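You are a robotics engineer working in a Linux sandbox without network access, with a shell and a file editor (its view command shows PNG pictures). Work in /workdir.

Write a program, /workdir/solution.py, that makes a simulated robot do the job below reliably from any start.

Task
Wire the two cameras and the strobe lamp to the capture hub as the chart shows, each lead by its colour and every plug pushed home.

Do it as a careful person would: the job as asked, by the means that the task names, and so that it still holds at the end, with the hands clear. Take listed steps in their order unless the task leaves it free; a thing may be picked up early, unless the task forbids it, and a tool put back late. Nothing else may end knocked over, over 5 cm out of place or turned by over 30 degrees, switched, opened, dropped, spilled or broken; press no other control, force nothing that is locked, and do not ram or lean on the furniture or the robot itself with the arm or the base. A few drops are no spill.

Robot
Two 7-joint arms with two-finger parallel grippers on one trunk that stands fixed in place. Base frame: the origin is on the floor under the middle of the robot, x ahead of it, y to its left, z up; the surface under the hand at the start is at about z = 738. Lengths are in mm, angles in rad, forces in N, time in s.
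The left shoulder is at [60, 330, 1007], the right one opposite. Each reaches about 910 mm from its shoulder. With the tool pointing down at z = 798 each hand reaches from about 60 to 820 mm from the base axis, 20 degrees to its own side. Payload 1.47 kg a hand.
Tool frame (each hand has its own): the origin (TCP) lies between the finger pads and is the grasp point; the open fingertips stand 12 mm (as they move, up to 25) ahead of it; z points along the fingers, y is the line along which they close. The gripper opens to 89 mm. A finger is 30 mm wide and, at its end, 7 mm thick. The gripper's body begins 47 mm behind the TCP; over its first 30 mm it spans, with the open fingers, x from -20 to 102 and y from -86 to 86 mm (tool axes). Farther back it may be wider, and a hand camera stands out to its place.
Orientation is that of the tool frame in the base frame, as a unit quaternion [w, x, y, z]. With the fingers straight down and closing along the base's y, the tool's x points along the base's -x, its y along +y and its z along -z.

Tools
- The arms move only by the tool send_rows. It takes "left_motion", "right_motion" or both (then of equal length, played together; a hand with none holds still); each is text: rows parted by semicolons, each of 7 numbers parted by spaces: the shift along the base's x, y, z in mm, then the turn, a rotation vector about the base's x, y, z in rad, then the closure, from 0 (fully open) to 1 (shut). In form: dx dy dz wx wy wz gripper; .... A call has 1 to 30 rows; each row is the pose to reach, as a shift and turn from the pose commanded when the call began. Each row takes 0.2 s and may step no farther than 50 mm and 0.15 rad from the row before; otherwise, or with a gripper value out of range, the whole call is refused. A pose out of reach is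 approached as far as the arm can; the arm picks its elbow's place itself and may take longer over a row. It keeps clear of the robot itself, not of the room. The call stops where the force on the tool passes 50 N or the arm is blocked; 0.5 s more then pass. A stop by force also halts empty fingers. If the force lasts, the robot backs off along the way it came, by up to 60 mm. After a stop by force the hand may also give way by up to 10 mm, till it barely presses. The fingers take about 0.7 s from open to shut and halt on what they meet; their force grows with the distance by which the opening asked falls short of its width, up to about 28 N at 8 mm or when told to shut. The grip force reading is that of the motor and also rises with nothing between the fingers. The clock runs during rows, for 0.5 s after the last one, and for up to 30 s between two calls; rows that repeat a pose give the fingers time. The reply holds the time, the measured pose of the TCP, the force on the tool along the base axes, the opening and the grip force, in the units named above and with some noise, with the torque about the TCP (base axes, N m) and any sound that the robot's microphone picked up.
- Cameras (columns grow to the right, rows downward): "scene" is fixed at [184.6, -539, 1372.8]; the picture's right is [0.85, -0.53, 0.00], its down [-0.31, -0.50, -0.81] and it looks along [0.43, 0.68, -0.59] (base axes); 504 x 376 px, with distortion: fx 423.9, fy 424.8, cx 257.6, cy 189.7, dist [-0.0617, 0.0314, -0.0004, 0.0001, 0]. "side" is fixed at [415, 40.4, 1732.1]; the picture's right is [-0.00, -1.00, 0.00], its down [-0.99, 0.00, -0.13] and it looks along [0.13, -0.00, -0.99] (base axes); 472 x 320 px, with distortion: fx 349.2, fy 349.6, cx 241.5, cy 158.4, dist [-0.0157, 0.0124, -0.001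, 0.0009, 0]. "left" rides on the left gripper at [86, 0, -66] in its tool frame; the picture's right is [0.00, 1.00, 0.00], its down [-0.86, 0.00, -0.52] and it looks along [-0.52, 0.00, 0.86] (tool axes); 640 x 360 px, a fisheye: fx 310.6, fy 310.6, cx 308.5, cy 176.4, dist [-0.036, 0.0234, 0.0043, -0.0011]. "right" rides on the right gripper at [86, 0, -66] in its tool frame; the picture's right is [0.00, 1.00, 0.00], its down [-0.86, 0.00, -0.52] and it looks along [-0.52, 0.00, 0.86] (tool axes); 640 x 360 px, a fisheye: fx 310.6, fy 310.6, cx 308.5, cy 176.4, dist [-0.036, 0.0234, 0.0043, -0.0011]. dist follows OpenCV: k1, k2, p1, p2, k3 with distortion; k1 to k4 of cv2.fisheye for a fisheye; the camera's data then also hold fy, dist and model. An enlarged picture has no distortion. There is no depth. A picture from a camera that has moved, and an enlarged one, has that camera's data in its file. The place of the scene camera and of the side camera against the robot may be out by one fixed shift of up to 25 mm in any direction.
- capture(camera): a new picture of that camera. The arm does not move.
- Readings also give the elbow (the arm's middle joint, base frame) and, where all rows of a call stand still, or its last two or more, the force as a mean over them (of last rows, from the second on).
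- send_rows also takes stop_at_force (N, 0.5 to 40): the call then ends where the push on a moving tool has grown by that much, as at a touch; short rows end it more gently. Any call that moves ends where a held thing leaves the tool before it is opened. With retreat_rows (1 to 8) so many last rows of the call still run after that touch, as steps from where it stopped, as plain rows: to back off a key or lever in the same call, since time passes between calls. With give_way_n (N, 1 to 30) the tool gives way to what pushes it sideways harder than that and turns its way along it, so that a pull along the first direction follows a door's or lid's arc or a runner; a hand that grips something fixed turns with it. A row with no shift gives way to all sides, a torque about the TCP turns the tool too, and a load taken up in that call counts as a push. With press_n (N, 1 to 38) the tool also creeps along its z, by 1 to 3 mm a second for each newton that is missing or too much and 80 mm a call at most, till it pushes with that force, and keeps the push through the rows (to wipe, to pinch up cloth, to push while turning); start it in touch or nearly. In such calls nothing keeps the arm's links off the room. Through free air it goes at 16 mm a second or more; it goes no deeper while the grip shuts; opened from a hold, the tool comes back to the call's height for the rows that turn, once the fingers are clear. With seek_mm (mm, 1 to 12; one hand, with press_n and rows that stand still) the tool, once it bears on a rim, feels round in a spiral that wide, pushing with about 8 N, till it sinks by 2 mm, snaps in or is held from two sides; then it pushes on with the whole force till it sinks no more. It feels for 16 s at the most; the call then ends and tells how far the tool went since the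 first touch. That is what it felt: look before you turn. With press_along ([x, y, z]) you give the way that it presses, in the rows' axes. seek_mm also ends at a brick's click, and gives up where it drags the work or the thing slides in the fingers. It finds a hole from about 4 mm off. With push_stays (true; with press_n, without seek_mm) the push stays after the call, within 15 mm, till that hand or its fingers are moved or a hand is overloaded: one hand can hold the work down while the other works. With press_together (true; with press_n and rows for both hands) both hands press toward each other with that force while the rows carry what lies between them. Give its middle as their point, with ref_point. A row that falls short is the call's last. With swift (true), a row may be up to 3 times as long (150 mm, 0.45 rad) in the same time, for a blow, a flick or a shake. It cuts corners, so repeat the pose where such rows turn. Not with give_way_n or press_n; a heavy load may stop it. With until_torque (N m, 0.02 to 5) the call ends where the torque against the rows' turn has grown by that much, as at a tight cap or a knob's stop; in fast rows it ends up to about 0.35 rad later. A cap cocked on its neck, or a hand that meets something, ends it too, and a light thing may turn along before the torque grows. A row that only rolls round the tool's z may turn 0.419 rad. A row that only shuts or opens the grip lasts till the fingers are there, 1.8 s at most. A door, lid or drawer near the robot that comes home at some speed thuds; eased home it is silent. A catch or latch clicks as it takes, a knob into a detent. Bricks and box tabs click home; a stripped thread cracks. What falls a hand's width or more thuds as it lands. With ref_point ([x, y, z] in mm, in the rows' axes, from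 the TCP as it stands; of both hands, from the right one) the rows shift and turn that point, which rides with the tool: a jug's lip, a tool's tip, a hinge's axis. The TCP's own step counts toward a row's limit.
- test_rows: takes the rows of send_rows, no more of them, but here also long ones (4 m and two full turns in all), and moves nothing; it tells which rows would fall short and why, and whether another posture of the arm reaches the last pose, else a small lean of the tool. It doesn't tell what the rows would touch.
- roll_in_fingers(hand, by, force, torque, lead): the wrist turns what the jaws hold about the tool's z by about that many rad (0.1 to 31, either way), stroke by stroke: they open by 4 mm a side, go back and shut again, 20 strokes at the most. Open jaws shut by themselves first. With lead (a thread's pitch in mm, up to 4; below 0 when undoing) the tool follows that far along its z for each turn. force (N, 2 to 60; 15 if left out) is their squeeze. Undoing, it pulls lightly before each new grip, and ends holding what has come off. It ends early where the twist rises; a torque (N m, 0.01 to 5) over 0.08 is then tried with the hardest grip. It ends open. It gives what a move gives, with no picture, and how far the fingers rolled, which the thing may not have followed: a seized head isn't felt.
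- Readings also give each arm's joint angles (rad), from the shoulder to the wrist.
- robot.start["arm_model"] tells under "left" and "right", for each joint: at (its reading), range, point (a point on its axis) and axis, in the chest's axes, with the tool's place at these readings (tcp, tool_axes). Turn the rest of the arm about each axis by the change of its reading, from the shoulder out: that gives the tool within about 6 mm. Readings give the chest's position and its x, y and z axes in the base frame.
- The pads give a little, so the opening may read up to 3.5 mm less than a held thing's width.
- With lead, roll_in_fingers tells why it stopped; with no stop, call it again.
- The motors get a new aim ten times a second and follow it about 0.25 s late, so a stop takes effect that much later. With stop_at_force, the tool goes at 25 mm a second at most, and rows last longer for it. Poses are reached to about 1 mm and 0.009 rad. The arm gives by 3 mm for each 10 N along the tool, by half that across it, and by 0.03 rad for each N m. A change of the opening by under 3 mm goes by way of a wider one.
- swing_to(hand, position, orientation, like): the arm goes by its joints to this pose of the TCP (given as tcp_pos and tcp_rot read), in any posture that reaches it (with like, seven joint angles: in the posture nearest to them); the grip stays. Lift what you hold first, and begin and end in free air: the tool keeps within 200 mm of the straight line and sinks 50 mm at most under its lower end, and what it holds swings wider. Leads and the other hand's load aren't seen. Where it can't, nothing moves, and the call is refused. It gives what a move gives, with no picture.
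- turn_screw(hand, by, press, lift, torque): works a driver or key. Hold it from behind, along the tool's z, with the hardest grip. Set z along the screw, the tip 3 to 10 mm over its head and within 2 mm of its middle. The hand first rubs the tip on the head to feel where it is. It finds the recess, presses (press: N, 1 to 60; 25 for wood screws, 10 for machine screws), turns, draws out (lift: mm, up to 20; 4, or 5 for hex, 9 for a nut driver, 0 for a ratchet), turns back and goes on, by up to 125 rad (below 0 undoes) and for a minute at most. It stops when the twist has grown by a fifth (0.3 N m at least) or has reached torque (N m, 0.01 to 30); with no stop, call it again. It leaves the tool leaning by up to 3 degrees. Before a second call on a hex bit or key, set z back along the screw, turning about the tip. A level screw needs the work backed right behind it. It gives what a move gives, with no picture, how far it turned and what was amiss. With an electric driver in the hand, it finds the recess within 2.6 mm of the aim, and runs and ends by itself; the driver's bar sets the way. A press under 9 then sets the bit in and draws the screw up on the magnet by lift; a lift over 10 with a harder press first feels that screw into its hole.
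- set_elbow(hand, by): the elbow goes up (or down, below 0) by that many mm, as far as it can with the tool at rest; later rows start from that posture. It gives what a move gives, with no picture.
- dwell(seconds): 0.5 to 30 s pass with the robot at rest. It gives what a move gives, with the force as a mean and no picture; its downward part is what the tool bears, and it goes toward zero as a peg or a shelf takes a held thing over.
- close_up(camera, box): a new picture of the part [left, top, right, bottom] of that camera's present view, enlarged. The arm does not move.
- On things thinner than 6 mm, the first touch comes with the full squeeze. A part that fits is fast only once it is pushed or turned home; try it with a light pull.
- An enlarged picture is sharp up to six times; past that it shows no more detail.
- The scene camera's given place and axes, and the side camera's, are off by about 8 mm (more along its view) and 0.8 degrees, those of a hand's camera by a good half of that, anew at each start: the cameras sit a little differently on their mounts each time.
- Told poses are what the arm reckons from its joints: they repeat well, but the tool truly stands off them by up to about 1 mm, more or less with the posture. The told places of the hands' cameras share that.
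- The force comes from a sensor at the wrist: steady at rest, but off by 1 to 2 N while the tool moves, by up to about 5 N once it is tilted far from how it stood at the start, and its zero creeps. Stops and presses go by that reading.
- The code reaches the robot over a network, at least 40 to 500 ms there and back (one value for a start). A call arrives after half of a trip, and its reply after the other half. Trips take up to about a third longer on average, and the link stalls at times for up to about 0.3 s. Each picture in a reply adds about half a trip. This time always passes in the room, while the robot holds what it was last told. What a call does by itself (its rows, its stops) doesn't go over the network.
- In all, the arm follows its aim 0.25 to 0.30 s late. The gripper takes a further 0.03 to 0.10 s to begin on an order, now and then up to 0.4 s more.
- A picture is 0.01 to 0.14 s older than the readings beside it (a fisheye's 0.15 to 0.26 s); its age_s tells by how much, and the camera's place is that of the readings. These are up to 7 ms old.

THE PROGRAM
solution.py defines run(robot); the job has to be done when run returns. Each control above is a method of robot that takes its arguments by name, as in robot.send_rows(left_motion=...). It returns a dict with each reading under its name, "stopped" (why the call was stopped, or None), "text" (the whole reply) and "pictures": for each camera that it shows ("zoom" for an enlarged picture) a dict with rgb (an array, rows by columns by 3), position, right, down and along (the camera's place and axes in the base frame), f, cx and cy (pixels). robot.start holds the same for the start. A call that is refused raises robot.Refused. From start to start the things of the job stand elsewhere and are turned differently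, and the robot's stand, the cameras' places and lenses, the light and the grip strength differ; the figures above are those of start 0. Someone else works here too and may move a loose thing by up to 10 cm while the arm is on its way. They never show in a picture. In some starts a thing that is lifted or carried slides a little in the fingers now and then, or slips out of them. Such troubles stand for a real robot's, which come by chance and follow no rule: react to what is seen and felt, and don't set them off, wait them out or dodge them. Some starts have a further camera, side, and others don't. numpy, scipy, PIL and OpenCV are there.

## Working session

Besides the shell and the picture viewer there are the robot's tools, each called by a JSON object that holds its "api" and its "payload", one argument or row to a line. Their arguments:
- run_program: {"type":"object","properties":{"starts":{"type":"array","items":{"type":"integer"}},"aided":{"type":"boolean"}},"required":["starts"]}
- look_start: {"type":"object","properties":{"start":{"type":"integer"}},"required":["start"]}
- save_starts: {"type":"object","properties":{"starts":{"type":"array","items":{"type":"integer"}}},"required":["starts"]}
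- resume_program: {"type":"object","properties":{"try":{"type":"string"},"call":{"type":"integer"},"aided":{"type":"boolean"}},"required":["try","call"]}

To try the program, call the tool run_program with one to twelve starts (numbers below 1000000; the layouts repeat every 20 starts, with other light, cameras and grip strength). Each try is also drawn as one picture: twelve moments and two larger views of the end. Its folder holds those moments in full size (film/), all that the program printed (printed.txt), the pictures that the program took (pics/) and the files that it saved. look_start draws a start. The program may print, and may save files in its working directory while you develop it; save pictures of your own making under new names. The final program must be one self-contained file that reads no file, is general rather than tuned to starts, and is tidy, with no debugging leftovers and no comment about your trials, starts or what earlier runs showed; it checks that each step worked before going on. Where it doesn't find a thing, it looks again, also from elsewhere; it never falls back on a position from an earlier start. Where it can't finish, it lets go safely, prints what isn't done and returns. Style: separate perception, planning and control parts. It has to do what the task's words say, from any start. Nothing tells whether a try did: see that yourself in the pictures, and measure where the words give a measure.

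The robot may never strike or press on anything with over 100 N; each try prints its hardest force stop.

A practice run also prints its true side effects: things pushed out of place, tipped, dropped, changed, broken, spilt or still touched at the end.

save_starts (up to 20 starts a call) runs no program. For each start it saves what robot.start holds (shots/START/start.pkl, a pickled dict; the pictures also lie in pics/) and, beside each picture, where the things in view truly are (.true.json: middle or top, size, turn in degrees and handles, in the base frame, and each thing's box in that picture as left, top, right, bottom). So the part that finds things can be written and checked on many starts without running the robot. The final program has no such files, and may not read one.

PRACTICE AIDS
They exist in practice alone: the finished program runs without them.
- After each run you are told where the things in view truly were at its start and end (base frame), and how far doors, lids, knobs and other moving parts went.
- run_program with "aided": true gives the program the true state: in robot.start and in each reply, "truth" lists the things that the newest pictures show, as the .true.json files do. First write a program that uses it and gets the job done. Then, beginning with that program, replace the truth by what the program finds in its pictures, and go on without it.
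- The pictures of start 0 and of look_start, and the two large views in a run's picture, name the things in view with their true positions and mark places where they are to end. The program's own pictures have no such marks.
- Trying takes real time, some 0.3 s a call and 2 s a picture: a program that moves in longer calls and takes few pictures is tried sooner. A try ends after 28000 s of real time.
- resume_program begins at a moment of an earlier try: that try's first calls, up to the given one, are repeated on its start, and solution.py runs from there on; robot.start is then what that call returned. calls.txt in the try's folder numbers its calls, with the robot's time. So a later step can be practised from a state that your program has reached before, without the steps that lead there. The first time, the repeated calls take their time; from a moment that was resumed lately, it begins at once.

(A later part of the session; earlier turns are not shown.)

```bash
cd /workdir/dev; cat p4_act.py; cat dbg.py; cat build.sh
```

```text
# =============================================================================
# Control
# =============================================================================

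class Trouble(Exception):
    """A step did not work; the hand is empty and clear again."""


class Path:
    """Poses and openings for an arm, one for each row."""

    def __init__(self, arm):
        self.rows = [(arm.aim, arm.opening)]

    @property
    def end(self):
        return self.rows[-1][0]

    def to(self, pose, step=45.0, opening=None):
        start, was = self.rows[-1]
        shift, turn = pose.at - start.at, Rotation.from_matrix(pose.axes @ start.axes.T).as_rotvec()
        count = int(max(np.linalg.norm(shift) / step, np.linalg.norm(turn) / 0.14)) + 1
        for part in np.arange(1, count + 1) / count:
            between = Pose(start.at + part * shift, Rotation.from_rotvec(part * turn).as_matrix() @ start.axes)
            self.rows.append((between, was if opening is None else opening))
        return self

    def by(self, shift, step=45.0):
        return self.to(self.end.shifted(shift), step)

    def up_to(self, height, step=45.0):
        return self.by((height - self.end.at[2]) * UP, step) if height > self.end.at[2] + 1 else self

    def hold(self, opening=None):
        return self.to(self.end, opening=opening)


class Arm:
    """One arm with its gripper and camera. aim is the pose that it was last told to take."""
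    TOOL_IN_HAND = np.diag([-1.0, 1.0, -1.0])
    ROOMY_POSTURE = [-1.2, 0.5, 1.3, 2.1, -0.4, 1.2, -2.6]

    def __init__(self, robot, hand):
        self.robot, self.hand, self.reading = robot, hand, robot.start
        self.aim, self.opening = self.pose, self.width
        self.mount, self.ground = np.zeros(6), TABLE_TINT
        self.first_view = View(robot.start["pictures"][hand])
        self.camera = self.pose.inverse() * self.first_view.told
        self.row = None  # the row of devices as this arm has measured it

    @property
    def pose(self):
        w, x, y, z = self.reading[self.hand + "_tcp_rot"]
        axes = Rotation.from_quat([x, y, z, w]).as_matrix() @ self.TOOL_IN_HAND
        return Pose(np.array(self.reading[self.hand + "_tcp_pos"], float), axes)

    @property
    def force(self):
        return np.array(self.reading[self.hand + "_ft_force"], float)

    @property
    def width(self):
        return self.reading[self.hand + "_gripper_width"]

    @property
    def table(self):
        return self.row.at[2] - SOCKET_HEIGHT

    def path(self):
        return Path(self)

    def follow(self, path, pressing=False, **guard):
        """Sends the path's rows; tells whether the arm got through them without a stop."""
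        for first in range(1, len(path.rows), 30):
            rows = path.rows[first:first + 30]
            motion = ";".join(" ".join(f"{value:.4f}" for value in (
                *(pose.at - self.aim.at), *Rotation.from_matrix(pose.axes @ self.aim.axes.T).as_rotvec(),
                np.clip(1 - opening / FULL_OPENING, 0, 1))) for pose, opening in rows)
            self.reading = self.robot.send_rows(**{self.hand + "_motion": motion}, **guard)
            self.aim, self.opening = rows[-1]
            miss = self.aim.inverse() * self.pose
            miss = np.r_[miss.at, Rotation.from_matrix(miss.axes).as_rotvec()]
            free = not pressing and np.linalg.norm(self.force) < 4
            if self.reading["stopped"] or free and np.linalg.norm(miss / np.repeat([4, 0.04], 3)) > 1:
                note("   halt", str(self.reading["stopped"])[:70], miss, self.force, [l[:150] for l in self.reading["text"].split("\n") if "reach" in l])
                self.aim = self.pose
                return False
            if free:
                self.aim = self.aim.nudged(0.15 * miss)
        return True

    def settle_posture(self, pose):
        """Where the joints have wound themselves toward their ends, swings to that pose in a roomy posture."""
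        joints = self.reading[self.hand + "_joint angles"]
        if joints[1] < 0 or joints[6] > 0:
            x, y, z, w = Rotation.from_matrix(pose.axes @ self.TOOL_IN_HAND).as_quat()
            try:
                self.reading = self.robot.swing_to(hand=self.hand, position=pose.at.tolist(),
                                                   orientation=[w, x, y, z], like=self.ROOMY_POSTURE)
            except self.robot.Refused as refusal:
                print("the", self.hand, "arm keeps its posture:", refusal)
            note("swing", self.hand, np.array(joints), np.array(self.reading[self.hand + "_joint angles"]))
            self.aim = self.pose

    def look(self):
        return View(self.robot.capture(camera=self.hand)["pictures"][self.hand], self.mount, self.ground)

    def look_at(self, point, width):
        """An enlarged picture that shows so many mm around a point."""
        camera = (self.pose * self.camera).nudged(self.mount)
        limits = np.array(self.first_view.rgb.shape[1::-1])
        size = int(min(width * self.first_view.focal[0] / np.linalg.norm(point - camera.at), limits.min()))
        corner = np.clip(self.first_view.project(point, camera) - size / 2, 0, limits - size).astype(int)
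        reply = self.robot.close_up(camera=self.hand, box=[*corner.tolist(), *(corner + size).tolist()])
        return View(reply["pictures"]["zoom"], self.mount, self.ground)


class Job:
    def __init__(self, robot):
        self.arms = {hand: Arm(robot, hand) for hand in SIDE}
        self.row, self.active = None, None
        self.wired, self.home = set(), set()  # sockets that hold their plug; those where it was seen pushed home
        self.failed = []  # grasps that came to nothing

    @property
    def table(self):
        return TABLE_GUESS if self.row is None else self.row.at[2] - SOCKET_HEIGHT

    # ---- getting about ----

    def travel(self, arm, pose, opening=None):
        """Goes to a pose above the things on the table."""
        arm.follow(arm.path().up_to(self.table + 105).to(pose, opening=opening).hold())

    def rest_pose(self, hand):
        return Pose(np.array([450.0, 440.0 * SIDE[hand], 980.0]), attitude(0.7 * SIDE[hand]))

    def use(self, hand):
        """That hand's arm, ready for work, with the other one out of its way."""
        arm = self.arms[hand]
        if hand != self.active:
            for other in self.arms.values():
                if other is not arm:
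                    self.travel(other, self.rest_pose(other.hand))
            self.active = hand
        if arm.row is None and self.row is not None:
            self.calibrate(arm)
        return arm

    def survey(self, arm, along, back=170.0):
        self.travel(arm, view_pose(arm.hand, self.row.place([-back, along, 260.0 - SOCKET_HEIGHT])), FULL_OPENING)
        arm.settle_posture(arm.aim)
        return arm.look()

    # ---- measuring the bench ----

    def prepare(self):
        views = [arm.first_view for arm in self.arms.values()]
        for hand, arm in self.arms.items():
            self.travel(arm, self.rest_pose(hand))
            arm.settle_posture(self.rest_pose(hand))
        row = find_row(views, TABLE_GUESS)
        for ahead, hand in itertools.product((450.0, 550.0), SIDE):
            if row is None:
                arm = self.use(hand)
                self.travel(arm, view_pose(hand, np.array([ahead, 130.0 * SIDE[hand], 1060.0])))
                views.append(arm.look())
                row = find_row(views, TABLE_GUESS)
        if row is None:
            raise Trouble("the devices are not found")
        self.row = row
        for arm in self.arms.values():
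            arm.ground = table_tint(arm.first_view, row)

    def see_fingers(self, arm):
        for back, aside in itertools.product((190.0, 230.0), (0.0, -30.0, -60.0)):
            along = WORK_MIDDLE[arm.hand] + aside * SIDE[arm.hand]
            self.travel(arm, view_pose(arm.hand, self.row.place([-back, along, 70.0])), 0.0)
            view = arm.look_at(arm.pose.place(FINGER_CORNERS.mean(0)), 66)
            pixels = find_finger_corners(view, arm.pose)
            if pixels is not None:
                return view, arm.pose.place(FINGER_CORNERS), pixels
        raise Trouble("the camera does not show the fingertips")

    def see_sockets(self, arm):
        sightings, along = [], WORK_MIDDLE[arm.hand] + 20 * SIDE[arm.hand]
        for back, aside, up in ((50, 0, 60), (110, -30, 140), (130, -60, 65), (60, 30, 100), (90, -90, 100)):
            self.travel(arm, view_pose(arm.hand, self.row.place([-back, along + aside * SIDE[arm.hand], up])), FULL_OPENING)
            view = arm.look_at(self.row.place([0, along + aside * SIDE[arm.hand], 0]), 190 if up > 80 else 170)
            pixels = find_sockets(view, self.row, 18.0)
            if len(pixels) > 1:
                sightings.append((view, pixels))
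            if len(sightings) == 3:
                return sightings
        raise Trouble("the sockets are not found")

    def feel_table(self, arm, row):
        along = WORK_MIDDLE[arm.hand]
        spot = clear_spot(self.survey(arm, along), row, along)
        touch = view_pose(arm.hand, spot + SHUT_REACH * UP)
        self.travel(arm, touch.shifted(80 * UP), 0.0)
        arm.follow(arm.path().to(touch.shifted(3 * UP), 25))
        free, table = arm.force[2], None
        for depth in (5.0, 2.0, 2.0):
            arm.follow(arm.path().by(-depth * UP, 2).hold().hold(), pressing=True)
            if arm.force[2] - free > 2:
                table = min(arm.pose.place([x, 0, -SHUT_REACH])[2] for x in (-13.5, 13.5))
                break
        note("table", arm.hand, spot, table, arm.force)
        return table

    def calibrate(self, arm):
        """Measures the camera's mount and the row by sight, and the table's height by touch."""
        fingers, sightings = self.see_fingers(arm), self.see_sockets(arm)
        arm.mount, row = fit_rig(fingers, sightings, self.row)
        arm.mount, arm.row = fit_rig(fingers, sightings, self.row, self.feel_table(arm, row))
        note("rig", arm.hand, [len(s[1]) for s in sightings], arm.mount[:3], np.degrees(arm.mount[3:]), arm.row.at, np.degrees(arm.row.angles()[0]))
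        self.row = arm.row

    # ---- finding and taking a plug ----

    def find(self, arm, name):
        """The survey that shows the loose plug for that socket, the plug, and the other loose plugs."""
        colour = CHART[name]
        empty = {lead: [other for other in SOCKETS if CHART[other] == lead and other not in self.wired] for lead in LEADS}
        for wanted, (aside, back) in itertools.product((len(empty[colour]), 1), ((0, 170), (-90, 110), (90, 230), (-200, 170))):
            survey = self.survey(arm, WORK_MIDDLE[arm.hand] + aside * SIDE[arm.hand], back)
            loose = {lead: find_plugs(survey, lead, arm.row, len(empty[lead])) for lead in LEADS}
            plugs = sorted(loose[colour], key=lambda plug: -plug.at[1])
            note(name, [(arm.row.local(p.at)[:2].round(), round(np.degrees(p.angles()[0]))) for p in plugs])
            if len(plugs) >= wanted:
                plug = plugs[min(empty[colour].index(name), len(plugs) - 1)]
                return survey, plug, [(lead, other) for lead in loose for other in loose[lead] if other is not plug]
        raise Trouble(f"no loose {colour} plug is found")

    def study(self, arm, name, plug, survey, neighbours):
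        """Looks closely at a plug on the table; gives its pose, what lies around it and the grasp for it."""
        colour, socket = CHART[name], socket_pose(arm.row, name)
        width, views = BODY_WIDTH[LEADS[colour]], []
        _, _, skew = choose_hand(on_table(plug, arm.table), socket, arm.hand) or (None, None, -plug.angles()[0])
        frame = Pose(plug.at, attitude(plug.angles()[0] + skew))
        for places in ([(0, 0, 125)], [(0, 60, 115), (-70, 0, 100), (0, -60, 115)]):
            for place in places:
                self.travel(arm, view_pose(arm.hand, frame.place(place), frame.angles()[0]), FULL_OPENING)
                views.append(arm.look_at(plug.place([-32.0 - 4 * len(views), 0, 8.0]), 135 + 10 * len(views)))
            lift = 0.3 if len(views) == 1 else 2.0
            guesses = find_plugs(views[0], colour, arm.row, 1, plug.place([-BODY_LENGTH / 2, 0, 0])) if lift < 1 else [plug]
            if not guesses:
                raise Trouble(f"the {colour} plug is not where it was seen")
            plug, share = fit_plug(views, colour, guesses[0], np.array([5, 5, lift, 0.02, 0.04 * lift, 0.2]))
            flat, cable = on_table(plug, arm.table), trace_cable([survey, *views], colour, plug, arm.table)
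            clutter = Clutter([survey, *views], colour, plug, cable, arm.table, neighbours)
            hand, pitch, skew = choose_hand(flat, socket, arm.hand) or (None, None, None)
            grasps = [*cable_grasps(arm.hand, cable, arm.table), *(plug_grasps(flat, width, pitch, skew) if hand == arm.hand else ())]
            grasp, cost = choose_grasp(grasps, arm.hand, clutter, arm.row, self.wired, self.failed)
            note(" study", arm.hand, arm.row.local(plug.at) + [0, 0, 38], np.degrees(plug.angles()), round(share, 2), "skew", skew, describe(grasp), cost)
            keep(views[0], clutter, plug, cable, grasp, colour)
            if cost < 15 and share > 0.7:
                break
        if share < 0.45 or grasp is None:
            raise Trouble(f"there is no sure way to take the {colour} plug")
        return flat, clutter, grasp

    def let_go(self, arm, opening):
        arm.follow(arm.path().hold(opening).up_to(self.table + 105, 30))

    def take(self, arm, colour, grasp):
        """Shuts the fingers on the plug or on its cable."""
        first = grasp.hand(OVER_PLUGS, grasp.land or (0, 0))
        self.travel(arm, first.shifted(45 * UP), 0.0 if grasp.land else grasp.opening)
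        path = arm.path().to(first, 20)
        if grasp.land:
            path.to(grasp.hand(OVER_PLUGS), 7).hold(grasp.opening)
        arm.follow(path.to(grasp.hand(), 6).hold(), pressing=True, stop_at_force=6)
        miss = arm.pose.at - grasp.hand().at
        note(" down", miss, arm.force)
        if np.linalg.norm(miss[:2]) > 3 or miss[2] + grasp.level > 6.5:
            self.let_go(arm, arm.opening if miss[2] < 8 else arm.width)
            raise Trouble(f"the fingers met something beside the {colour} plug")
        arm.follow(arm.path().hold(0.0), pressing=True)
        note(" closed", arm.width, arm.force)
        width = BODY_WIDTH[LEADS[colour]]
        if not (abs(arm.width - width) < 1.2 if grasp.back else 1.5 < arm.width < width + 1.2):
            self.let_go(arm, grasp.opening)
            raise Trouble(f"the fingers did not shut on the {colour} lead alone")

    def drag(self, arm, grasp, goal):
        """Draws the held cable along the table."""
        path = arm.path().by(3 * UP).to(goal.hand(5.0), 15).to(goal.hand(2.0)).hold()
        arm.follow(path, stop_at_force=5)
        note(" dragged", arm.row.local(goal.spot.at), arm.pose.at - goal.hand().at, arm.width)
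        self.let_go(arm, grasp.opening)

    # ---- plugging in ----

    def put_back(self, arm, path):
        """Takes the held plug back along the path by which it came, and leaves it on the table."""
        reached = np.argmin([np.linalg.norm(pose.at - arm.pose.at) for pose, _ in path.rows])
        back = arm.path()
        for pose, _ in path.rows[reached::-1]:
            back.to(pose)
        arm.follow(back.hold(), pressing=True, stop_at_force=20)
        self.let_go(arm, arm.width + 6)

    def check_hold(self, arm):
        if arm.width < 10:
            self.let_go(arm, 20.0)
            raise Trouble("the plug slipped out of the fingers")

    def carry(self, arm, back, goal):
        """Draws the held plug back, carries it over the seated ones to the hand's goal, and gives that path."""
        path = arm.path().by(2 * UP).by(-back * attitude(arm.aim.angles()[0])[:, 0], 15)
        ends = sorted(arm.row.local([path.end.at, goal.at])[:, 1])
        over = any(ends[0] - 30 < SOCKETS[name][0] < ends[1] + 30 for name in self.wired)
        height = max(goal.at[2], self.table + (83 if over else 60))
        path.up_to(height, 20).to(goal.shifted((height - goal.at[2]) * UP), 25).to(goal, 15).hold()
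        arrived = arm.follow(path, stop_at_force=5)
        note(" carried", back, arrived, arm.width, arm.force, np.array(arm.reading[arm.hand + "_joint angles"]))
        self.check_hold(arm)
        if not arrived and np.linalg.norm(arm.pose.at - goal.at) > 8:
            self.put_back(arm, path)
            raise Trouble("the lead snagged")
        return path

    def aim_plug(self, arm, colour, socket, held):
        """The socket's pose and the plug's pose in the hand, as the camera shows them from before the socket."""
        def look():
            view = arm.look_at(arm.pose.place(held.place([-12.0, 0, 0])), 72)
            return view, fit_held_plug(view, colour, arm.pose * held), arm.pose

        kind, before = LEADS[colour], arm.aim
        view, plug, hand = look()
        centre = SocketPatch(view, socket, kind, 4.0).locate()
        if plug is None:  # it may not stand out against its camera
            arm.follow(arm.path().by(25 * UP).by(40 * socket.axes[:, 1]).hold())
            _, plug, hand = look()
            arm.follow(arm.path().by(-40 * socket.axes[:, 1]).to(before, 15).hold())
        self.check_hold(arm)
        note(" held", held.at, plug and (hand.inverse() * plug).at, plug and np.degrees((hand.inverse() * plug).angles()), "socket", None if centre is None else socket.local(centre))
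        if plug is not None:
            seen = hand.inverse() * plug
            held = Pose(seen.place([TIP_LENGTH[kind], 0, 0]), attitude(0, seen.angles()[1])).moved(-TIP_LENGTH[kind])
        return socket if centre is None else Pose(centre, socket.axes), held

    def enter(self, arm, colour, socket, held):
        """Brings the held plug's tip into the socket; gives the hand's pose with the plug home, or None."""
        tip, ahead = TIP_LENGTH[LEADS[colour]], socket.axes[:, 0]
        for attempt in range(3):
            target, held = self.aim_plug(arm, colour, socket, held)
            seat = target * held.inverse()
            if strain(arm.hand, seat) > 1.015:
                return None

            def gap():
                return (seat.at - arm.pose.at) @ ahead

            path = arm.path().to(seat.shifted(-(tip + 3) * ahead), 10).hold().to(seat.shifted(ahead), 2.0)
            arm.follow(path, pressing=True, stop_at_force=14)
            note(" guarded", -target.local((arm.pose * held).at), arm.force, "snap" in arm.reading["text"])
            if attempt and gap() > tip - 3.5 and arm.width > 10:
                arm.follow(arm.path().hold(), pressing=True, press_n=14, seek_mm=4, press_along=ahead.tolist())
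                arm.aim = arm.pose
                note(" sought", -target.local((arm.pose * held).at), arm.force, arm.reading["text"][-300:])
            self.check_hold(arm)
            if gap() < tip - 3.5:
                return seat
            arm.follow(arm.path().by(-(tip + 10 - gap()) * ahead, 10).hold())
        return None

    def push_home(self, arm, seat, socket, width):
        """Pushes past the seat by what the arm gives, lets go and rises; tells whether the plug snapped in."""
        ahead, heard = socket.axes[:, 0], arm.reading["text"]
        arm.follow(arm.path().by(((seat.at - arm.aim.at) @ ahead + 8) * ahead, 3).hold(), pressing=True)
        heard += arm.reading["text"]
        note(" pushed", (seat.at - arm.pose.at) @ ahead, arm.force, "snap" in heard)
        arm.follow(arm.path().by(-7 * ahead).hold(width + 8).by(-2 * ahead).up_to(self.table + 105, 30))
        return "snap" in heard

    def wire(self, name):
        """Puts a plug of the right colour into that socket, or else draws it to a better place on the table."""
        colour = CHART[name]
        width = BODY_WIDTH[LEADS[colour]]
        arm = self.use("left" if colour in ("red", "green") else "right")
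        survey, plug, neighbours = self.find(arm, name)
        choice = choose_hand(on_table(plug, arm.table), socket_pose(arm.row, name), arm.hand)
        arm = self.use(choice[0] if choice else "left" if plug.at[1] > 0 else "right")
        socket = socket_pose(arm.row, name)
        plug, clutter, grasp = self.study(arm, name, plug, survey, neighbours)
        self.failed.append(grasp)
        self.take(arm, colour, grasp)
        if not grasp.back:
            return self.drag(arm, grasp, choose_drag(grasp, plug, width, arm.hand, clutter, arm.row, self.wired, socket))
        before = socket.moved(-TIP_LENGTH[LEADS[colour]] - 10) * grasp.held().inverse()
        path = self.carry(arm, back_off(grasp, clutter), before)
        seat = self.enter(arm, colour, socket, grasp.held())
        if seat is None:
            self.put_back(arm, path)
            raise Trouble(f"the plug did not enter {name}")
        self.failed.clear()
        self.wired.add(name)
        if not self.push_home(arm, seat, socket, width):
            self.inspect(name)

    # ---- checking ----

    def push_again(self, arm, name, gap):
        """Takes a plug that stands out of its socket and pushes it home."""
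        socket, width = socket_pose(arm.row, name), BODY_WIDTH[SOCKETS[name][1]]
        seats = [plug_grasp(socket.moved(z=-BODY_HEIGHT / 2), width, pitch, level=0.0).hand() for pitch in np.arange(0, 0.4, 0.05)]
        seat = min(seats, key=lambda pose: max(strain(arm.hand, pose), 0.985))
        grip = seat.shifted(-gap * socket.axes[:, 0])
        self.travel(arm, grip.shifted(45 * UP), width + 14)
        arm.follow(arm.path().to(grip, 10).hold(), stop_at_force=6)
        if np.linalg.norm(arm.pose.at - grip.at) > 4:
            return self.let_go(arm, width + 14)
        arm.follow(arm.path().hold(0.0), pressing=True)
        self.push_home(arm, seat, socket, width)

    def inspect(self, name):
        """Looks whether that socket's plug is home, and pushes it again where it is not."""
        arm = self.use("left" if SOCKETS[name][0] > 20 else "right")
        socket, gap = socket_pose(arm.row, name), None
        self.home.discard(name)
        for aside in (0.0, 30.0, -30.0):
            self.travel(arm, view_pose(arm.hand, socket.place([0, aside, 100])), FULL_OPENING)
            gap = seat_gap(arm.look_at(socket.place([-28, 0, 0]), 80), CHART[name], socket)
            note("inspect", name, gap)
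            if gap is not None and gap < 2:
                return self.home.add(name)
            if gap is not None:
                self.push_again(arm, name, gap)
        if gap is None:
            self.wired.discard(name)

    # ---- the whole job ----

    def work(self):
        self.prepare()
        for _ in range(4):
            for name in ORDER:
                for _ in range(5):
                    try:
                        if name not in self.wired:
                            self.wire(name)
                    except Trouble as trouble:
                        note("TROUBLE", name, trouble)
                        print(f"{name}: {trouble}")
            for name in reversed(SOCKETS):
                if name in self.wired:
                    self.inspect(name)
            if len(self.home) == len(SOCKETS):
                return

    def withdraw(self):
        for hand, arm in self.arms.items():
            self.let_go(arm, max(arm.width, 30.0))
            self.travel(arm, self.rest_pose(hand), FULL_OPENING)


def run(robot):
    job = Job(robot)
    try:
        job.work()
    except (Trouble, robot.Refused) as trouble:
        print("stopped:", trouble)
    job.withdraw()
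    undone = [name for name in SOCKETS if name not in job.home]
    print("not done: " + ", ".join(undone) if undone else "all ten plugs are home")


np.set_printoptions(suppress=True, precision=1, linewidth=250)
_N = [0]


def note(*words):
    with open("log.txt", "a") as f:
        print(*[round(float(w), 2) if isinstance(w, float) else w for w in words], file=f)


def describe(g):
    return g and f"back {g.back} p {g.pitch:.2f} open {g.opening:.0f} lev {g.level} land {g.land and np.round(g.land)}"


def keep(view, cl, plug, cable, g, colour):
    im = np.uint8(view.rgb).copy()
    im2 = np.zeros_like(im)
    for u, a, b in zip(view.project(cl.places + 7 * UP), cl.tops, cl.low):
        cv2.circle(im2, tuple(map(int, u)), 3, (int(b * 18), 0, int(a * 5.5)), -1)
    for i in (im, im2):
        for u in view.project(np.vstack([cable, plug.place(outline(view, plug, LEADS[colour])[0])])):
            cv2.circle(i, tuple(map(int, u)), 2, (255, 255, 255), -1)
        for sh, h, col in ([((0, 0), g.opening / 2, (255, 255, 255))] + ([(g.land, 0, (0, 255, 255))] if g.land else [])) if g else []:
            for s in (-1, 1):
                cv2.polylines(i, [np.int32(view.project(g.spot.moved(*sh).place([[-16, s * h, 2], [16, s * h, 2], [16, s * (h + 6.5), 2], [-16, s * (h + 6.5), 2]])))], True, col, 2)
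    _N[0] += 1
    cv2.imwrite(f"clutter{_N[0]:02d}_{colour}.png", cv2.resize(np.hstack([im, im2])[..., ::-1], None, fx=0.5, fy=0.5, interpolation=cv2.INTER_AREA))
cd /workdir/dev; cat p1_base.py p2_see.py p3_plan.py p4_act.py $@ > ../solution.py; python3 -m py_compile ../solution.py && wc -l ../solution.py
```

```bash
cd /workdir/runs; ls; cat 015_start4/log.txt | cut -c1-220 | head -230
```

```text
002_start1
003_start0
004_start0
005_start0
006_start0
007_start10
008_start1
008_start12
008_start3
008_start7
009_start0
010_start1
010_start10
010_start4
011_start0
012_start4
013_start4
014_start0
014_start10
014_start3
014_start4
015_start4
swing left [ 0.2 -0.2 -0.5  2.2 -0.1  1.1 -2.6] [-1.9  0.9  2.   2.2 -0.8  1.5 -2. ]
swing right [ 1.2 -0.8 -1.2  2.2 -0.8  1.4 -2.1] [-1.9  0.9  2.   2.2 -0.8  1.5 -2.1]
table right [ 667.1 -220.4  740.9] 740.2 [-0.8 -0.2  2.7]
rig right [2, 3, 3] [-1.5 -2.7  8.6] [-0.1  0.1 -0.2] [718.5 -70.4 778.3] 0.35
strobe FLASH [(array([-103., -128.]), 15), (array([ -87., -177.]), 15)]
 study right [ -88.9 -176.8    7.6] [17.3 -0.2 -0.4] 1.0 skew 0.0 back 21.0 p 0.00 open 27 lev 2.0 land None 0.0
 down [ 0.5 -0.2  0.1] [ 0.   0.  -0.1]
 closed 14.8 [-0.2  0.2  0.1]
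 carried 0.0 True 14.8 [ 0.1 -0.1 -0.3] [-0.8  1.1  1.2  1.5 -1.1  1.3 -2.7]
 held [ 21.    0.  -18.4] [ 21.4   0.2 -18.5] [ 0.2  1.8 -0.5] socket [-0.   1.2 -0.4]
 guarded [ 1.6 -0.3 -0.5] [-9.1 -0.7  2.1] False
 pushed -0.94 [-24.6  -1.1   8.1] True
hub FLASH [(array([-105., -122.]), 60)]
 study right [-103.5 -123.4    7.5] [58.8 -0.7 -2.5] 1.0 skew -0.38 back 21.0 p 0.00 open 41 lev 2.0 land None 0.0
 down [0.3 0.3 0. ] [-0.4 -0.1 -0.2]
 closed 14.8 [-0.4 -0.2  0. ]
 carried 0.0 True 14.8 [-0.2 -0.3 -0.7] [-0.4  1.2  1.2  1.4 -1.1  1.3 -2.4]
 held [ 21.    0.  -18.4] [ 19.7   0.2 -17.5] [ 0.3 -0.4  0.2] socket [-0.   0.4  0.6]
   halt stopped in row 9 (right hand): the force on the tool changed by as muc [-3.2  0.2  0.8 -0.  -0.  -0. ] [ 2.3  0.5 -0.1] []
 guarded [ 2.2 -0.1 -0.9] [ 2.3  0.5 -0.1] False
 pushed -0.35 [-18.4  -5.4   6.6] True
blue camera SYNC [(array([-62., -20.]), 15), (array([-53., -73.]), 8)]
 study right [-54.2 -70.8   6.9] [10.7  0.3 -0.5] 0.97 skew 0.0 back None p 0.00 open 20 lev 1.2 land None 95.8
 study right [-54.8 -71.2   7.6] [10.7 -0.7  1.3] 0.92 skew 0.0 back None p 0.00 open 20 lev 1.2 land None 94.0
 down [-0.1 -0.1  0.4] [0.2 0.  1. ]
 closed 8.0 [ 0.3 -1.1  1.9]
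 dragged [-149.1  -88.3  -38. ] [-0.4  0.1  1.2] 8.0
blue camera SYNC [(array([-68., -24.]), 8), (array([-94., -82.]), 8)]
 study right [-95.2 -81.6   6.9] [ 6.   0.3 -3. ] 1.0 skew 0.0 back 21.0 p 0.00 open 27 lev 2.0 land None 0.0
 down [ 0.1 -0.2  0.3] [-0.2 -0.3 -0.1]
 closed 14.8 [-0.2 -0.1 -0.3]
 carried 0.0 True 14.8 [-0.1 -0.3 -0.3] [-0.6  1.1  1.1  1.5 -1.   1.3 -2.5]
 held [ 21.    0.  -18.4] [ 21.4  -0.3 -18.6] [-0.   1.3 -0.3] socket [0.  0.4 0.4]
 guarded [3.4 0.4 0.3] [-11.7  -2.4   3.9] False
 pushed -1.15 [-21.3  -4.6   6.8] True
hub SYNC B [(array([-70., -20.]), 45)]
 study right [-70.  -21.2   7.3] [43.8  0.5 -1.2] 0.98 skew 0.0 back 21.0 p 0.00 open 27 lev 2.0 land None 0.0
 down [ 0.3 -0.2 -0.1] [ 0.  -0.3  0.1]
 closed 14.8 [-0.2 -0.4 -0.1]
 carried 0.0 True 14.8 [ 0.  -0.3 -0.3] [-0.3  1.2  1.1  1.3 -1.   1.3 -2.4]
 held [ 21.    0.  -18.4] [ 20.    0.2 -18. ] [0.2 0.5 0. ] socket [0.  0.5 0.4]
 guarded [ 3.5 -0.2  0. ] [-12.3  -3.5   3.6] False
 pushed -0.68 [-20.4  -4.9   6. ] True
table left [660.8  60.  740.7] 739.97 [-0.3 -0.1  2.8]
rig left [2, 4, 3] [ 2.6  1.  -8.3] [-0.   0.2 -0.1] [719.2 -70.1 778.1] -0.01
red camera SYNC [(array([-59.,  74.]), 0), (array([-64.,  19.]), -8)]
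 study left [-60.8  73.7   7.1] [-3.7  0.5 -2.6] 0.87 skew 0.0 back 21.0 p 0.00 open 27 lev 2.0 land None 0.0
 down [-0.1  0.4  0.1] [0.1 0.1 0.5]
 closed 14.8 [0.3 0.2 0.5]
 carried 0.0 True 14.8 [0.1 0.4 0. ] [-0.4  1.1  1.1  1.3 -1.   1.3 -2.4]
 held [ 21.   -0.  -18.4] [ 21.3  -0.7 -17.7] [-0.1  0.9 -0.7] socket [-0.   0.3  0.3]
 guarded [3.3 0.4 0. ] [-11.8   3.6   3.5] False
 pushed -0.99 [-20.    5.4   6.3] True
hub SYNC A [(array([-70.,  36.]), -53)]
 study left [-70.2  38.6   7.2] [-52.7   0.7   0.6] 0.98 skew 0.0 back 21.0 p 0.15 open 27 lev 2.0 land None 0.0
 down [ 0.3  0.6 -0.4] [0.6 0.2 0.4]
 closed 14.8 [0.7 0.2 0.5]
 carried 0.0 True 14.8 [0.3 0.8 0. ] [ 0.   1.2  1.   1.1 -1.1  1.2 -2.2]
 held [ 21.2  -0.  -24. ] [ 20.5  -1.1 -24.1] [-0.6 -7.8 -0.8] socket [-0.   0.1  0.1]
 guarded [3.7 0.3 0.1] [-11.5   4.8   3.9] False
 pushed -0.91 [-18.8   7.6   5.6] True
hub DATA A [(array([-103.,  160.]), 0), (array([-103.,  140.]), 7)]
 study left [-104.1  141.9    7. ] [10.4 -0.2 -0.3] 1.0 skew 0.0 back None p 0.00 open 20 lev 1.2 land None 110.0
 study left [-104.1  142.1    6.7] [10.4  0.1  0.9] 0.93 skew 0.0 back None p 0.00 open 20 lev 1.2 land None 106.0
 down [-0.   0.   0.4] [ 0.8 -0.1  1.6]
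 closed 3.6 [-0.5  0.2  1.9]
 dragged [-236.3  115.9  -38. ] [-0.3 -0.6  0.7] 3.6
hub DATA A [(array([-122.,  160.]), 0), (array([-152.,  128.]), 7)]
 study left [-151.8  129.4    7.1] [ 9.6 -0.   0.1] 1.0 skew 0.0 back 21.0 p 0.05 open 29 lev 2.0 land [-16.   0.] 32.8
 study left [-152.   129.4    7.6] [ 9.6 -0.1  0.2] 0.83 skew 0.0 back 21.0 p 0.05 open 29 lev 2.0 land [ -0. -16.] 32.8
 down [ 0.4 -0.1 -0.3] [0.3 0.5 0.1]
 closed 16.8 [0.1 0.4 0.3]
 carried 22.0 True 16.8 [-0.1  0.5  0. ] [-0.   1.2  1.   1.1 -1.   1.3 -2.3]
 held [ 21.2  -0.  -20.3] [ 21.7  -0.3 -19.9] [-0.1 -1.9  0.2] socket [-0.   0.4  0.7]
   halt stopped in row 12 (left hand): the force on the tool changed by as muc [-3.8 -0.5  0.1  0.   0.   0. ] [-0.5  0.4 -0.2] []
 guarded [3.1 0.3 0.4] [-0.5  0.4 -0.2] False
 pushed -1.37 [-20.6   8.1   6.1] True
red camera DATA []
red camera DATA [(array([-117.,  193.]), 52)]
 study left [-117.8  192.4    7. ] [52.2 -0.1  1. ] 0.98 skew 0.0 back None p 0.00 open 20 lev 1.2 land None 118.0
 study left [-118.   192.     7.4] [52.2  0.2  1. ] 0.86 skew 0.0 back None p 0.00 open 20 lev 1.2 land None 118.0
 down [ 0.3 -0.1  0.4] [0.2 0.5 0.9]
 closed 3.6 [0.3 0.9 0.1]
 dragged [-188.6  102.7  -38. ] [ 0.4 -0.3  1.4] 3.6
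red camera DATA [(array([-104.,  174.]), 45)]
 study left [-105.5  173.     7. ] [46.1 -0.1  0.1] 1.0 skew 0.0 back None p 0.00 open 20 lev 1.2 land None 122.0
 study left [-105.7  173.     7.8] [46.2 -0.1  0.9] 0.98 skew 0.0 back 21.0 p 0.00 open 24 lev 4.5 land [ 6. -6.] 105.4
 down [ 0.   0.4 -0.2] [0.6 0.6 0.5]
 closed 17.2 [0.5 0.6 0.3]
 carried 0.0 True 16.8 [ 0.2  0.4 -0.1] [-0.3  1.1  1.   1.3 -0.9  1.2 -2.3]
 held [ 21.    0.  -20.9] [ 22.3  -0.2 -20.7] [-0.1  0.4 -0.3] socket [0.  0.5 0.2]
 guarded [ 3.5  0.1 -0. ] [-11.9   3.9   3.5] False
 pushed -0.75 [-19.5   6.1   5.7] True
hub DATA B [(array([-104., -253.]), 8), (array([-100., -309.]), 0)]
 study right [-105.7 -253.4    7.6] [ 5.7 -0.6 -0.1] 1.0 skew 0.0 back None p 0.00 open 20 lev 1.2 land None 94.0
 study right [-106.  -253.6    8.3] [ 5.6 -0.4 -0.7] 0.98 skew 0.0 back None p 0.00 open 20 lev 1.2 land None 94.0
 down [ 0.  -0.3  0.3] [ 0.  -0.3  0.4]
 closed 8.0 [-0.1 -0.4  0.5]
 dragged [-186.5 -261.3  -38. ] [-0.1 -0.4  1. ] 8.0
hub DATA B [(array([-135., -260.]), 0), (array([-100., -309.]), 0)]
 study right [-135.8 -256.2    7.5] [ 6.5 -0.6 -0.2] 1.0 skew 0.0 back 29.0 p 0.00 open 29 lev 2.0 land None 16.0
 study right [-135.6 -256.2    7.1] [ 6.5  0.5 -0.5] 0.97 skew 0.0 back 29.0 p 0.00 open 29 lev 2.0 land None 16.0
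 down [-0.1 -0.1  0.3] [-0.3 -0.5  0.7]
 closed 16.8 [-0.1 -0.3  0.5]
 carried 0.0 True 16.8 [-0.1 -0.8  0.4] [-0.2  1.2  1.1  1.2 -1.   1.3 -2.3]
 held [ 29.    0.  -18.4] [ 28.9   0.1 -18.4] [-0.2  0.5 -0. ] socket [0.  0.5 0.9]
 guarded [ 3.4 -0.4 -0.1] [-11.6  -4.6   4. ] False
 pushed -1.44 [-19.9  -6.2   6. ] True
blue camera DATA [(array([-115., -234.]), -60)]
 study right [-121.4 -233.9    7.8] [-70.3   0.    0. ] 0.99 skew 0.0 back None p 0.00 open 13 lev 1.2 land [ -0. -24.] 960.1
 study right [-121.3 -233.8    7.5] [-70.2   0.1   0.8] 0.99 skew 0.0 back None p 0.00 open 13 lev 1.2 land [-0. -8.] 454.88
   halt stopped in row 10 (right hand): the force on the tool changed by as mu [ 0.1  1.6  7.8 -0.   0.  -0. ] [-0.5 -0.7  3.1] []
 down [1.5 0.5 7.8] [-0.5 -0.7  3.1]
TROUBLE blue camera DATA the fingers met something beside the orange plug
blue camera DATA [(array([-118., -230.]), -75)]
 study right [-121.4 -226.8    7.7] [-76.8  -0.1  -0.3] 1.0 skew 0.0 back None p 0.00 open 13 lev 1.2 land [ -0. -34.] 2084.6
 study right [-121.5 -226.9    7.5] [-76.9   0.5  -0.3] 0.99 skew 0.0 back None p 0.00 open 13 lev 1.2 land [-11.  11.] 1578.2
   halt stopped in row 11 (right hand): the force on the tool changed by as mu [ 0.3  0.9  3.9  0.  -0.  -0. ] [-0.7 -1.2  1.9] []
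 down [0.9 0.1 3.9] [-0.7 -1.2  1.9]
 closed 3.2 [ 1.7 -1.2  1.6]
   halt stopped in row 6 (right hand): the force on the tool changed by as muc [  1.5 -12.7   3.9   0.    0.   -0.1] [-0.2 -1.6  1.4] []
 dragged [-126.3  -89.1  -38. ] [ -4.1 -12.1   4.7] 3.2
blue camera DATA [(array([ -95., -192.]), -67)]
 study right [ -95.9 -189.7    8. ] [-69.3  -0.2   0.2] 0.95 skew 0.0 back None p 0.00 open 20 lev 1.2 land None 114.0
 study right [ -96.1 -190.1    7.6] [-69.6   1.2  -1.1] 0.91 skew 0.0 back None p 0.00 open 20 lev 1.2 land None 114.0
 down [-0.  -0.1  0.5] [-0.5 -0.6  1.5]
 closed 3.6 [-0.5 -1.3  2.4]
 dragged [-138.5  -93.7  -38. ] [ 0.2 -0.5  0.9] 3.6
blue camera DATA [(array([ -56., -136.]), -37)]
 study right [ -55.2 -133.2    7.6] [-37.1  -0.3  -0.1] 1.0 skew 0.0 back None p 0.00 open 20 lev 1.2 land None 106.0
 study right [ -56.5 -133.3    7.2] [-37.2  -0.5  -1.9] 0.7 skew 0.0 back None p 0.00 open 20 lev 1.2 land None 102.0
 down [0.5 0.4 0.5] [-0.3 -0.5  1.6]
 closed 3.2 [-0.3 -1.3  2.1]
 dragged [-145.2  -65.2  -38. ] [ 0.7 -0.2  1.4] 3.6
blue camera DATA [(array([ -90., -111.]), -45)]
 study right [ -90.2 -108.8    7.2] [-44.3  -0.3  -0.1] 1.0 skew 0.0 back 25.0 p 0.00 open 29 lev 2.0 land [-6.  6.] 34.4
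 study right [ -90.5 -108.8    7.8] [-44.5  -0.3  -0.2] 1.0 skew 0.0 back 25.0 p 0.00 open 29 lev 2.0 land [0. 0.] 28.0
 down [ 0.1 -0.3  0.2] [-0.3 -0.6  1.1]
 closed 17.2 [-0.2 -0.7  1.5]
 carried 22.0 True 17.2 [ 0.  -0.4  1. ] [-0.7  1.   1.1  1.5 -1.   1.2 -2.6]
 held [ 25.   -0.  -18.4] [ 25.7  -0.4 -18.2] [-0.7  0.8  0.4] socket [ 0.   0.2 -3.1]
   halt stopped in row 8 (right hand): the force on the tool changed by as muc [-12.8   0.7   1.   -0.    0.   -0. ] [-2.8 -1.3  3.8] []
 guarded [11.8 -0.5 -1. ] [-2.8 -1.3  3.8] False
 held [ 25.7  -0.6 -18.2] [ 26.3   0.2 -18.5] [-0.7  2.1  0.1] socket [0.  0.6 0.1]
   halt stopped in row 11 (right hand): the force on the tool changed by as mu [-2.7 -0.1 -0.2  0.  -0.   0. ] [2.1 0.  2.2] []
 guarded [ 1.7 -0.1 -0.1] [2.1 0.  2.2] False
 pushed -0.96 [-18.2  -3.    9. ] True
   seat [-0.6  1.4 -0.4] [-0.5 -0.6 -0.2] 1.0
inspect strobe FLASH 0.62
   seat [-0.2  0.8 -0.4] [ 0.  -1.4  0.5] 1.0
inspect blue camera DATA 0.2
   seat [-1.1  0.7 -0.7] [-1.6  0.4 -0.5] 1.0
inspect blue camera SYNC 1.13
   seat [ 0.4  0.5 -0.1] [0.7 0.7 0.1] 1.0
inspect hub FLASH -0.44
   seat [0. 0. 0.] [ 0.3 -0.   0. ] 0.0
inspect hub SYNC B None
   seat [0. 0. 0.] [ 0.3 -0.   0. ] 0.0
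inspect hub SYNC B None
   seat [0. 0. 0.] [ 0.3 -0.   0. ] 0.0
inspect hub SYNC B None
   seat [ 1.2  0.6 -0.1] [ 0.2 -0.9 -0.1] 1.0
inspect hub DATA B -1.19
   seat [ 0.2  0.2 -0.1] [-0.7  0.  -0.1] 1.0
inspect hub SYNC A -0.22
   seat [ 0.9  0.2 -0.2] [-0.3 -0.6  0.3] 1.0
inspect hub DATA A -0.9
   seat [ 0.1 -0.5 -0.8] [-0.3 -0.5 -0.3] 1.0
inspect red camera DATA -0.13
   seat [ 0.4  0.4 -0. ] [ 0.4  1.1 -0. ] 1.0
inspect red camera SYNC -0.36
hub SYNC B [(array([-74., -32.]), 53)]
 study right [-74.  -33.1   7.1] [51.8 -1.4 -0.4] 1.0 skew -0.12 back None p 0.00 open 20 lev 1.2 land None 134.0
 study right [-74.1 -33.6   6.8] [51.4 -6.5 -3.3] 0.99 skew -0.12 back None p 0.00 open 20 lev 1.2 land None 134.0
   halt stopped in row 7 (right hand): the force on the tool changed by as muc [-0.1 -0.3  0.3  0.  -0.  -0. ] [-0.1 -0.5  1.1] []
 down [ 0.1 -0.3  0.3] [-0.1 -0.5  1.1]
 closed 3.2 [-0.1 -0.6  1.1]
 dragged [-157.4 -148.1  -38. ] [ 0.5 -0.4  1.2] 3.2
hub SYNC B [(array([-49., -80.]), 30)]
 study right [-49.9 -81.2   7.5] [29.4 -0.5 -0.2] 0.96 skew 0.0 back None p 0.00 open 20 lev 1.2 land None 130.0
 study right [-50.4 -81.4   6.8] [29.5 -5.4  2. ] 0.99 skew 0.0 back None p 0.00 open 20 lev 1.2 land None 146.0
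 down [ 0.3 -0.1  0.4] [-0.1 -0.3  1.9]
 closed 2.7 [ 0.  -0.5  1. ]
 dragged [-175.5 -153.2  -38. ] [-0.5  0.4  1. ] 2.7
hub SYNC B [(array([  -9., -174.]), 0)]
 study right [   5.5 -169.3    7.5] [ 2.9 -0.1  0.2] 0.26 skew 0.0 back None p 0.00 open 20 lev 1.2 land None 295.6
 study right [   6.2 -169.3   11.6] [ 3.1 -1.4  0.3] 0.08 skew 0.0 back None p 0.00 open 20 lev 1.2 land [17. 17.] 221.04
TROUBLE hub SYNC B there is no sure way to take the blue plug
hub SYNC B [(array([  -9., -173.]), 0)]
 study right [   5.6 -169.6    7.5] [ 3.  -0.1  0.1] 0.28 skew 0.0 back None p 0.00 open 20 lev 1.2 land None 214.0
 study right [   9.3 -170.7    6.8] [ 0.1 -9.6 -0.2] 0.08 skew 0.0 back None p 0.00 open 13 lev 1.2 land [17. 17.] 236.77
TROUBLE hub SYNC B there is no sure way to take the blue plug
hub SYNC B [(array([  -9., -174.]), 0)]
 study right [   5.7 -169.2    7.5] [ 3.  -0.1  0.2] 0.28 skew 0.0 back None p 0.00 open 20 lev 1.2 land None 247.6
 study right [   6.7 -169.3   10.5] [ 3.1 -0.7  0.3] 0.08 skew 0.0 back None p 0.00 open 20 lev 1.2 land [17. 17.] 246.58
TROUBLE hub SYNC B there is no sure way to take the blue plug
   seat [-0.6  0.9 -0.4] [-0.6 -0.6 -0.1] 1.0
inspect strobe FLASH 0.62
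   seat [-0.4  0.6 -0.6] [-0.1 -1.4  0.5] 1.0
inspect blue camera DATA 0.43
   seat [-1.2  0.6 -0.9] [-1.2  0.3 -0.8] 1.0
inspect blue camera SYNC 1.23
   seat [ 0.9  0.3 -0.1] [0.7 0.7 0. ] 1.0
inspect hub FLASH -0.86
   seat [ 1.3 -0.  -0.1] [ 0.2 -0.9 -0. ] 1.0
inspect hub DATA B -1.26
   seat [ 0.5  0.3 -0.1] [-0.7  0.1 -0.2] 1.0
inspect hub SYNC A -0.5
   seat [ 0.3 -0.1 -0.3] [-0.2 -0.7  0.4] 1.0
inspect hub DATA A -0.29
   seat [ 0.5  0.3 -0.7] [-0.3 -0.5 -0.2] 1.0
inspect red camera DATA -0.52
   seat [ 0.5  0.4 -0. ] [ 0.5  1.1 -0. ] 1.0
inspect red camera SYNC -0.49
hub SYNC B [(array([  -9., -174.]), 0)]
 study right [   6.  -169.1    7.5] [ 2.9 -0.1  0.2] 0.29 skew 0.0 back None p 0.00 open 20 lev 1.2 land [ 0. 24.] 306.72
 study right [   6.2 -169.4   12.6] [2.7 1.6 0.3] 0.09 skew 0.0 back None p 0.00 open 20 lev 1.2 land [17. 17.] 235.61
TROUBLE hub SYNC B there is no sure way to take the blue plug
hub SYNC B [(array([  -9., -173.]), 0)]
 study right [   2.4 -170.7    7.5] [-0.9  0.1 -0. ] 0.17 skew 0.0 back None p 0.00 open 20 lev 1.2 land None 222.0
 study right [   6.7 -169.9   11. ] [ 2.3 -0.2 -0.1] 0.08 skew 0.0 back None p 0.00 open 20 lev 1.2 land [17. 17.] 198.63
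TROUBLE hub SYNC B there is no sure way to take the blue plug
hub SYNC B [(array([  -9., -174.]), 0)]
 study right [   4.8 -169.2    7.5] [ 2.4 -0.1  0.3] 0.26 skew 0.0 back None p 0.00 open 20 lev 1.2 land [ 0. 24.] 311.0
 study right [   6.  -169.2   12. ] [ 2.9 -0.7  0.4] 0.08 skew 0.0 back None p 0.00 open 20 lev 1.2 land [17. 17.] 219.82
TROUBLE hub SYNC B there is no sure way to take the blue plug
hub SYNC B [(array([  -9., -173.]), 0)]
 study right [   6.  -169.3    7.5] [ 2.9 -0.1  0.2] 0.28 skew 0.0 back None p 0.00 open 20 lev 1.2 land None 286.0
 study right [   7.5 -169.3   11.1] [2.8 3.3 0.4] 0.08 skew 0.0 back None p 0.00 open 13 lev 1.2 land [-17. -17.] 209.75
TROUBLE hub SYNC B there is no sure way to take the blue plug
```

View /workdir/runs/015_start4/film.png

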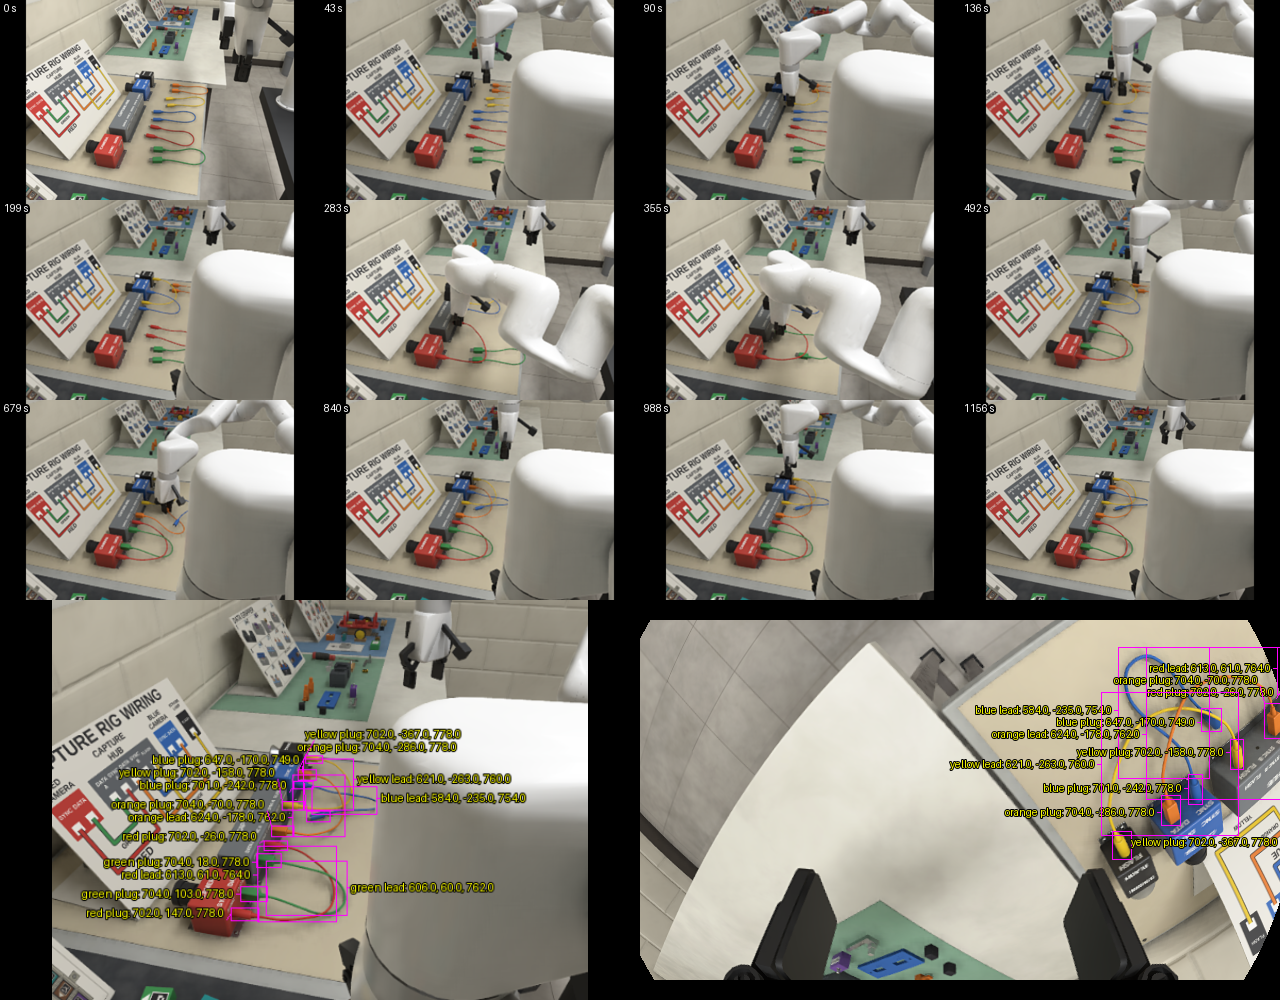

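```bash
cd /workdir; ls; ls tmp | head -50; ls shots | head -50; cat dev/off.py; cat dev/ortho.py; nproc; free -g
```

```text
__pycache__
dev
mont.py
pics
runs
shots
solution.py
start0
tmp
cal.pkl
m.png
m2.png
scene0.png
scene1.png
scene2.png
scene3.png
scene4.png
sceneA.png
0
1
10
11
12
13
14
15
16
17
18
19
2
3
4
5
6
7
8
9
"""offline helpers"""
import json,glob,pickle,sys,time,os,re
exec(open('/workdir/dev/p1_base.py').read()+open('/workdir/dev/p2_see.py').read())
for _f in ('p3_plan.py',):
    if os.path.exists('/workdir/dev/'+_f): exec(open('/workdir/dev/'+_f).read())
np.set_printoptions(suppress=True,precision=2,linewidth=200)
def load(f):
    d=json.load(open(f[:-4]+'.json')); d['rgb']=cv2.imread(f)[:,:,::-1].copy(); return d
def draw(view,pose,kind,im=None,col=(255,0,255)):
    im=np.uint8(view.rgb).copy() if im is None else im
    for u in view.project(pose.place(outline(view,pose,kind)[0])): cv2.circle(im,tuple(int(round(x*4)) for x in u),4,col,-1,cv2.LINE_AA,2)
    return im
def save(tiles,cols,name='m',w=None):
    tiles=[np.uint8(t) for t in tiles]
    if w: tiles=[cv2.resize(t,(w,int(w*t.shape[0]/t.shape[1])),interpolation=cv2.INTER_AREA) for t in tiles]
    H=max(t.shape[0] for t in tiles); W=max(t.shape[1] for t in tiles)
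    out=np.zeros((H*((len(tiles)+cols-1)//cols),W*cols,3),np.uint8)
    for i,t in enumerate(tiles): out[i//cols*H:i//cols*H+t.shape[0],i%cols*W:i%cols*W+t.shape[1]]=t
    cv2.imwrite(f'/workdir/tmp/{name}.png',out[:,:,::-1])
def note(*a): print(*a)
def pic(run,n): return load(glob.glob(f'/workdir/runs/{run}/pics/{n:03d}_*.png')[0])
from off import *
run=sys.argv[1]; face=float(sys.argv[2]); hub=float(sys.argv[3]); 
fs=sorted(glob.glob(f'/workdir/runs/{run}*/pics/*_right.png')+glob.glob(f'/workdir/runs/{run}*/pics/*_left.png'))
fs=[f for f in fs if not os.path.basename(f).startswith('000')]
if len(sys.argv)>4: fs=fs[int(sys.argv[4]):int(sys.argv[5])]
T=[]
for f in fs:
    v=View(load(f))
    c=np.clip(v.told.at[1],hub-130,hub+70)
    im=v.sample(v.rgb,level_grid(np.arange(face+50,face-260,-0.8),np.arange(c+235,c-235,-0.8),747.))
    im=np.uint8(im).copy(); cv2.putText(im,os.path.basename(f),(5,im.shape[0]-8),0,0.6,(255,0,255),1); T.append(im)
save(T,3)
2
               total        used        free      shared  buff/cache   available
Mem:               3           0           3           0           0           3
Swap:              0           0           0
```

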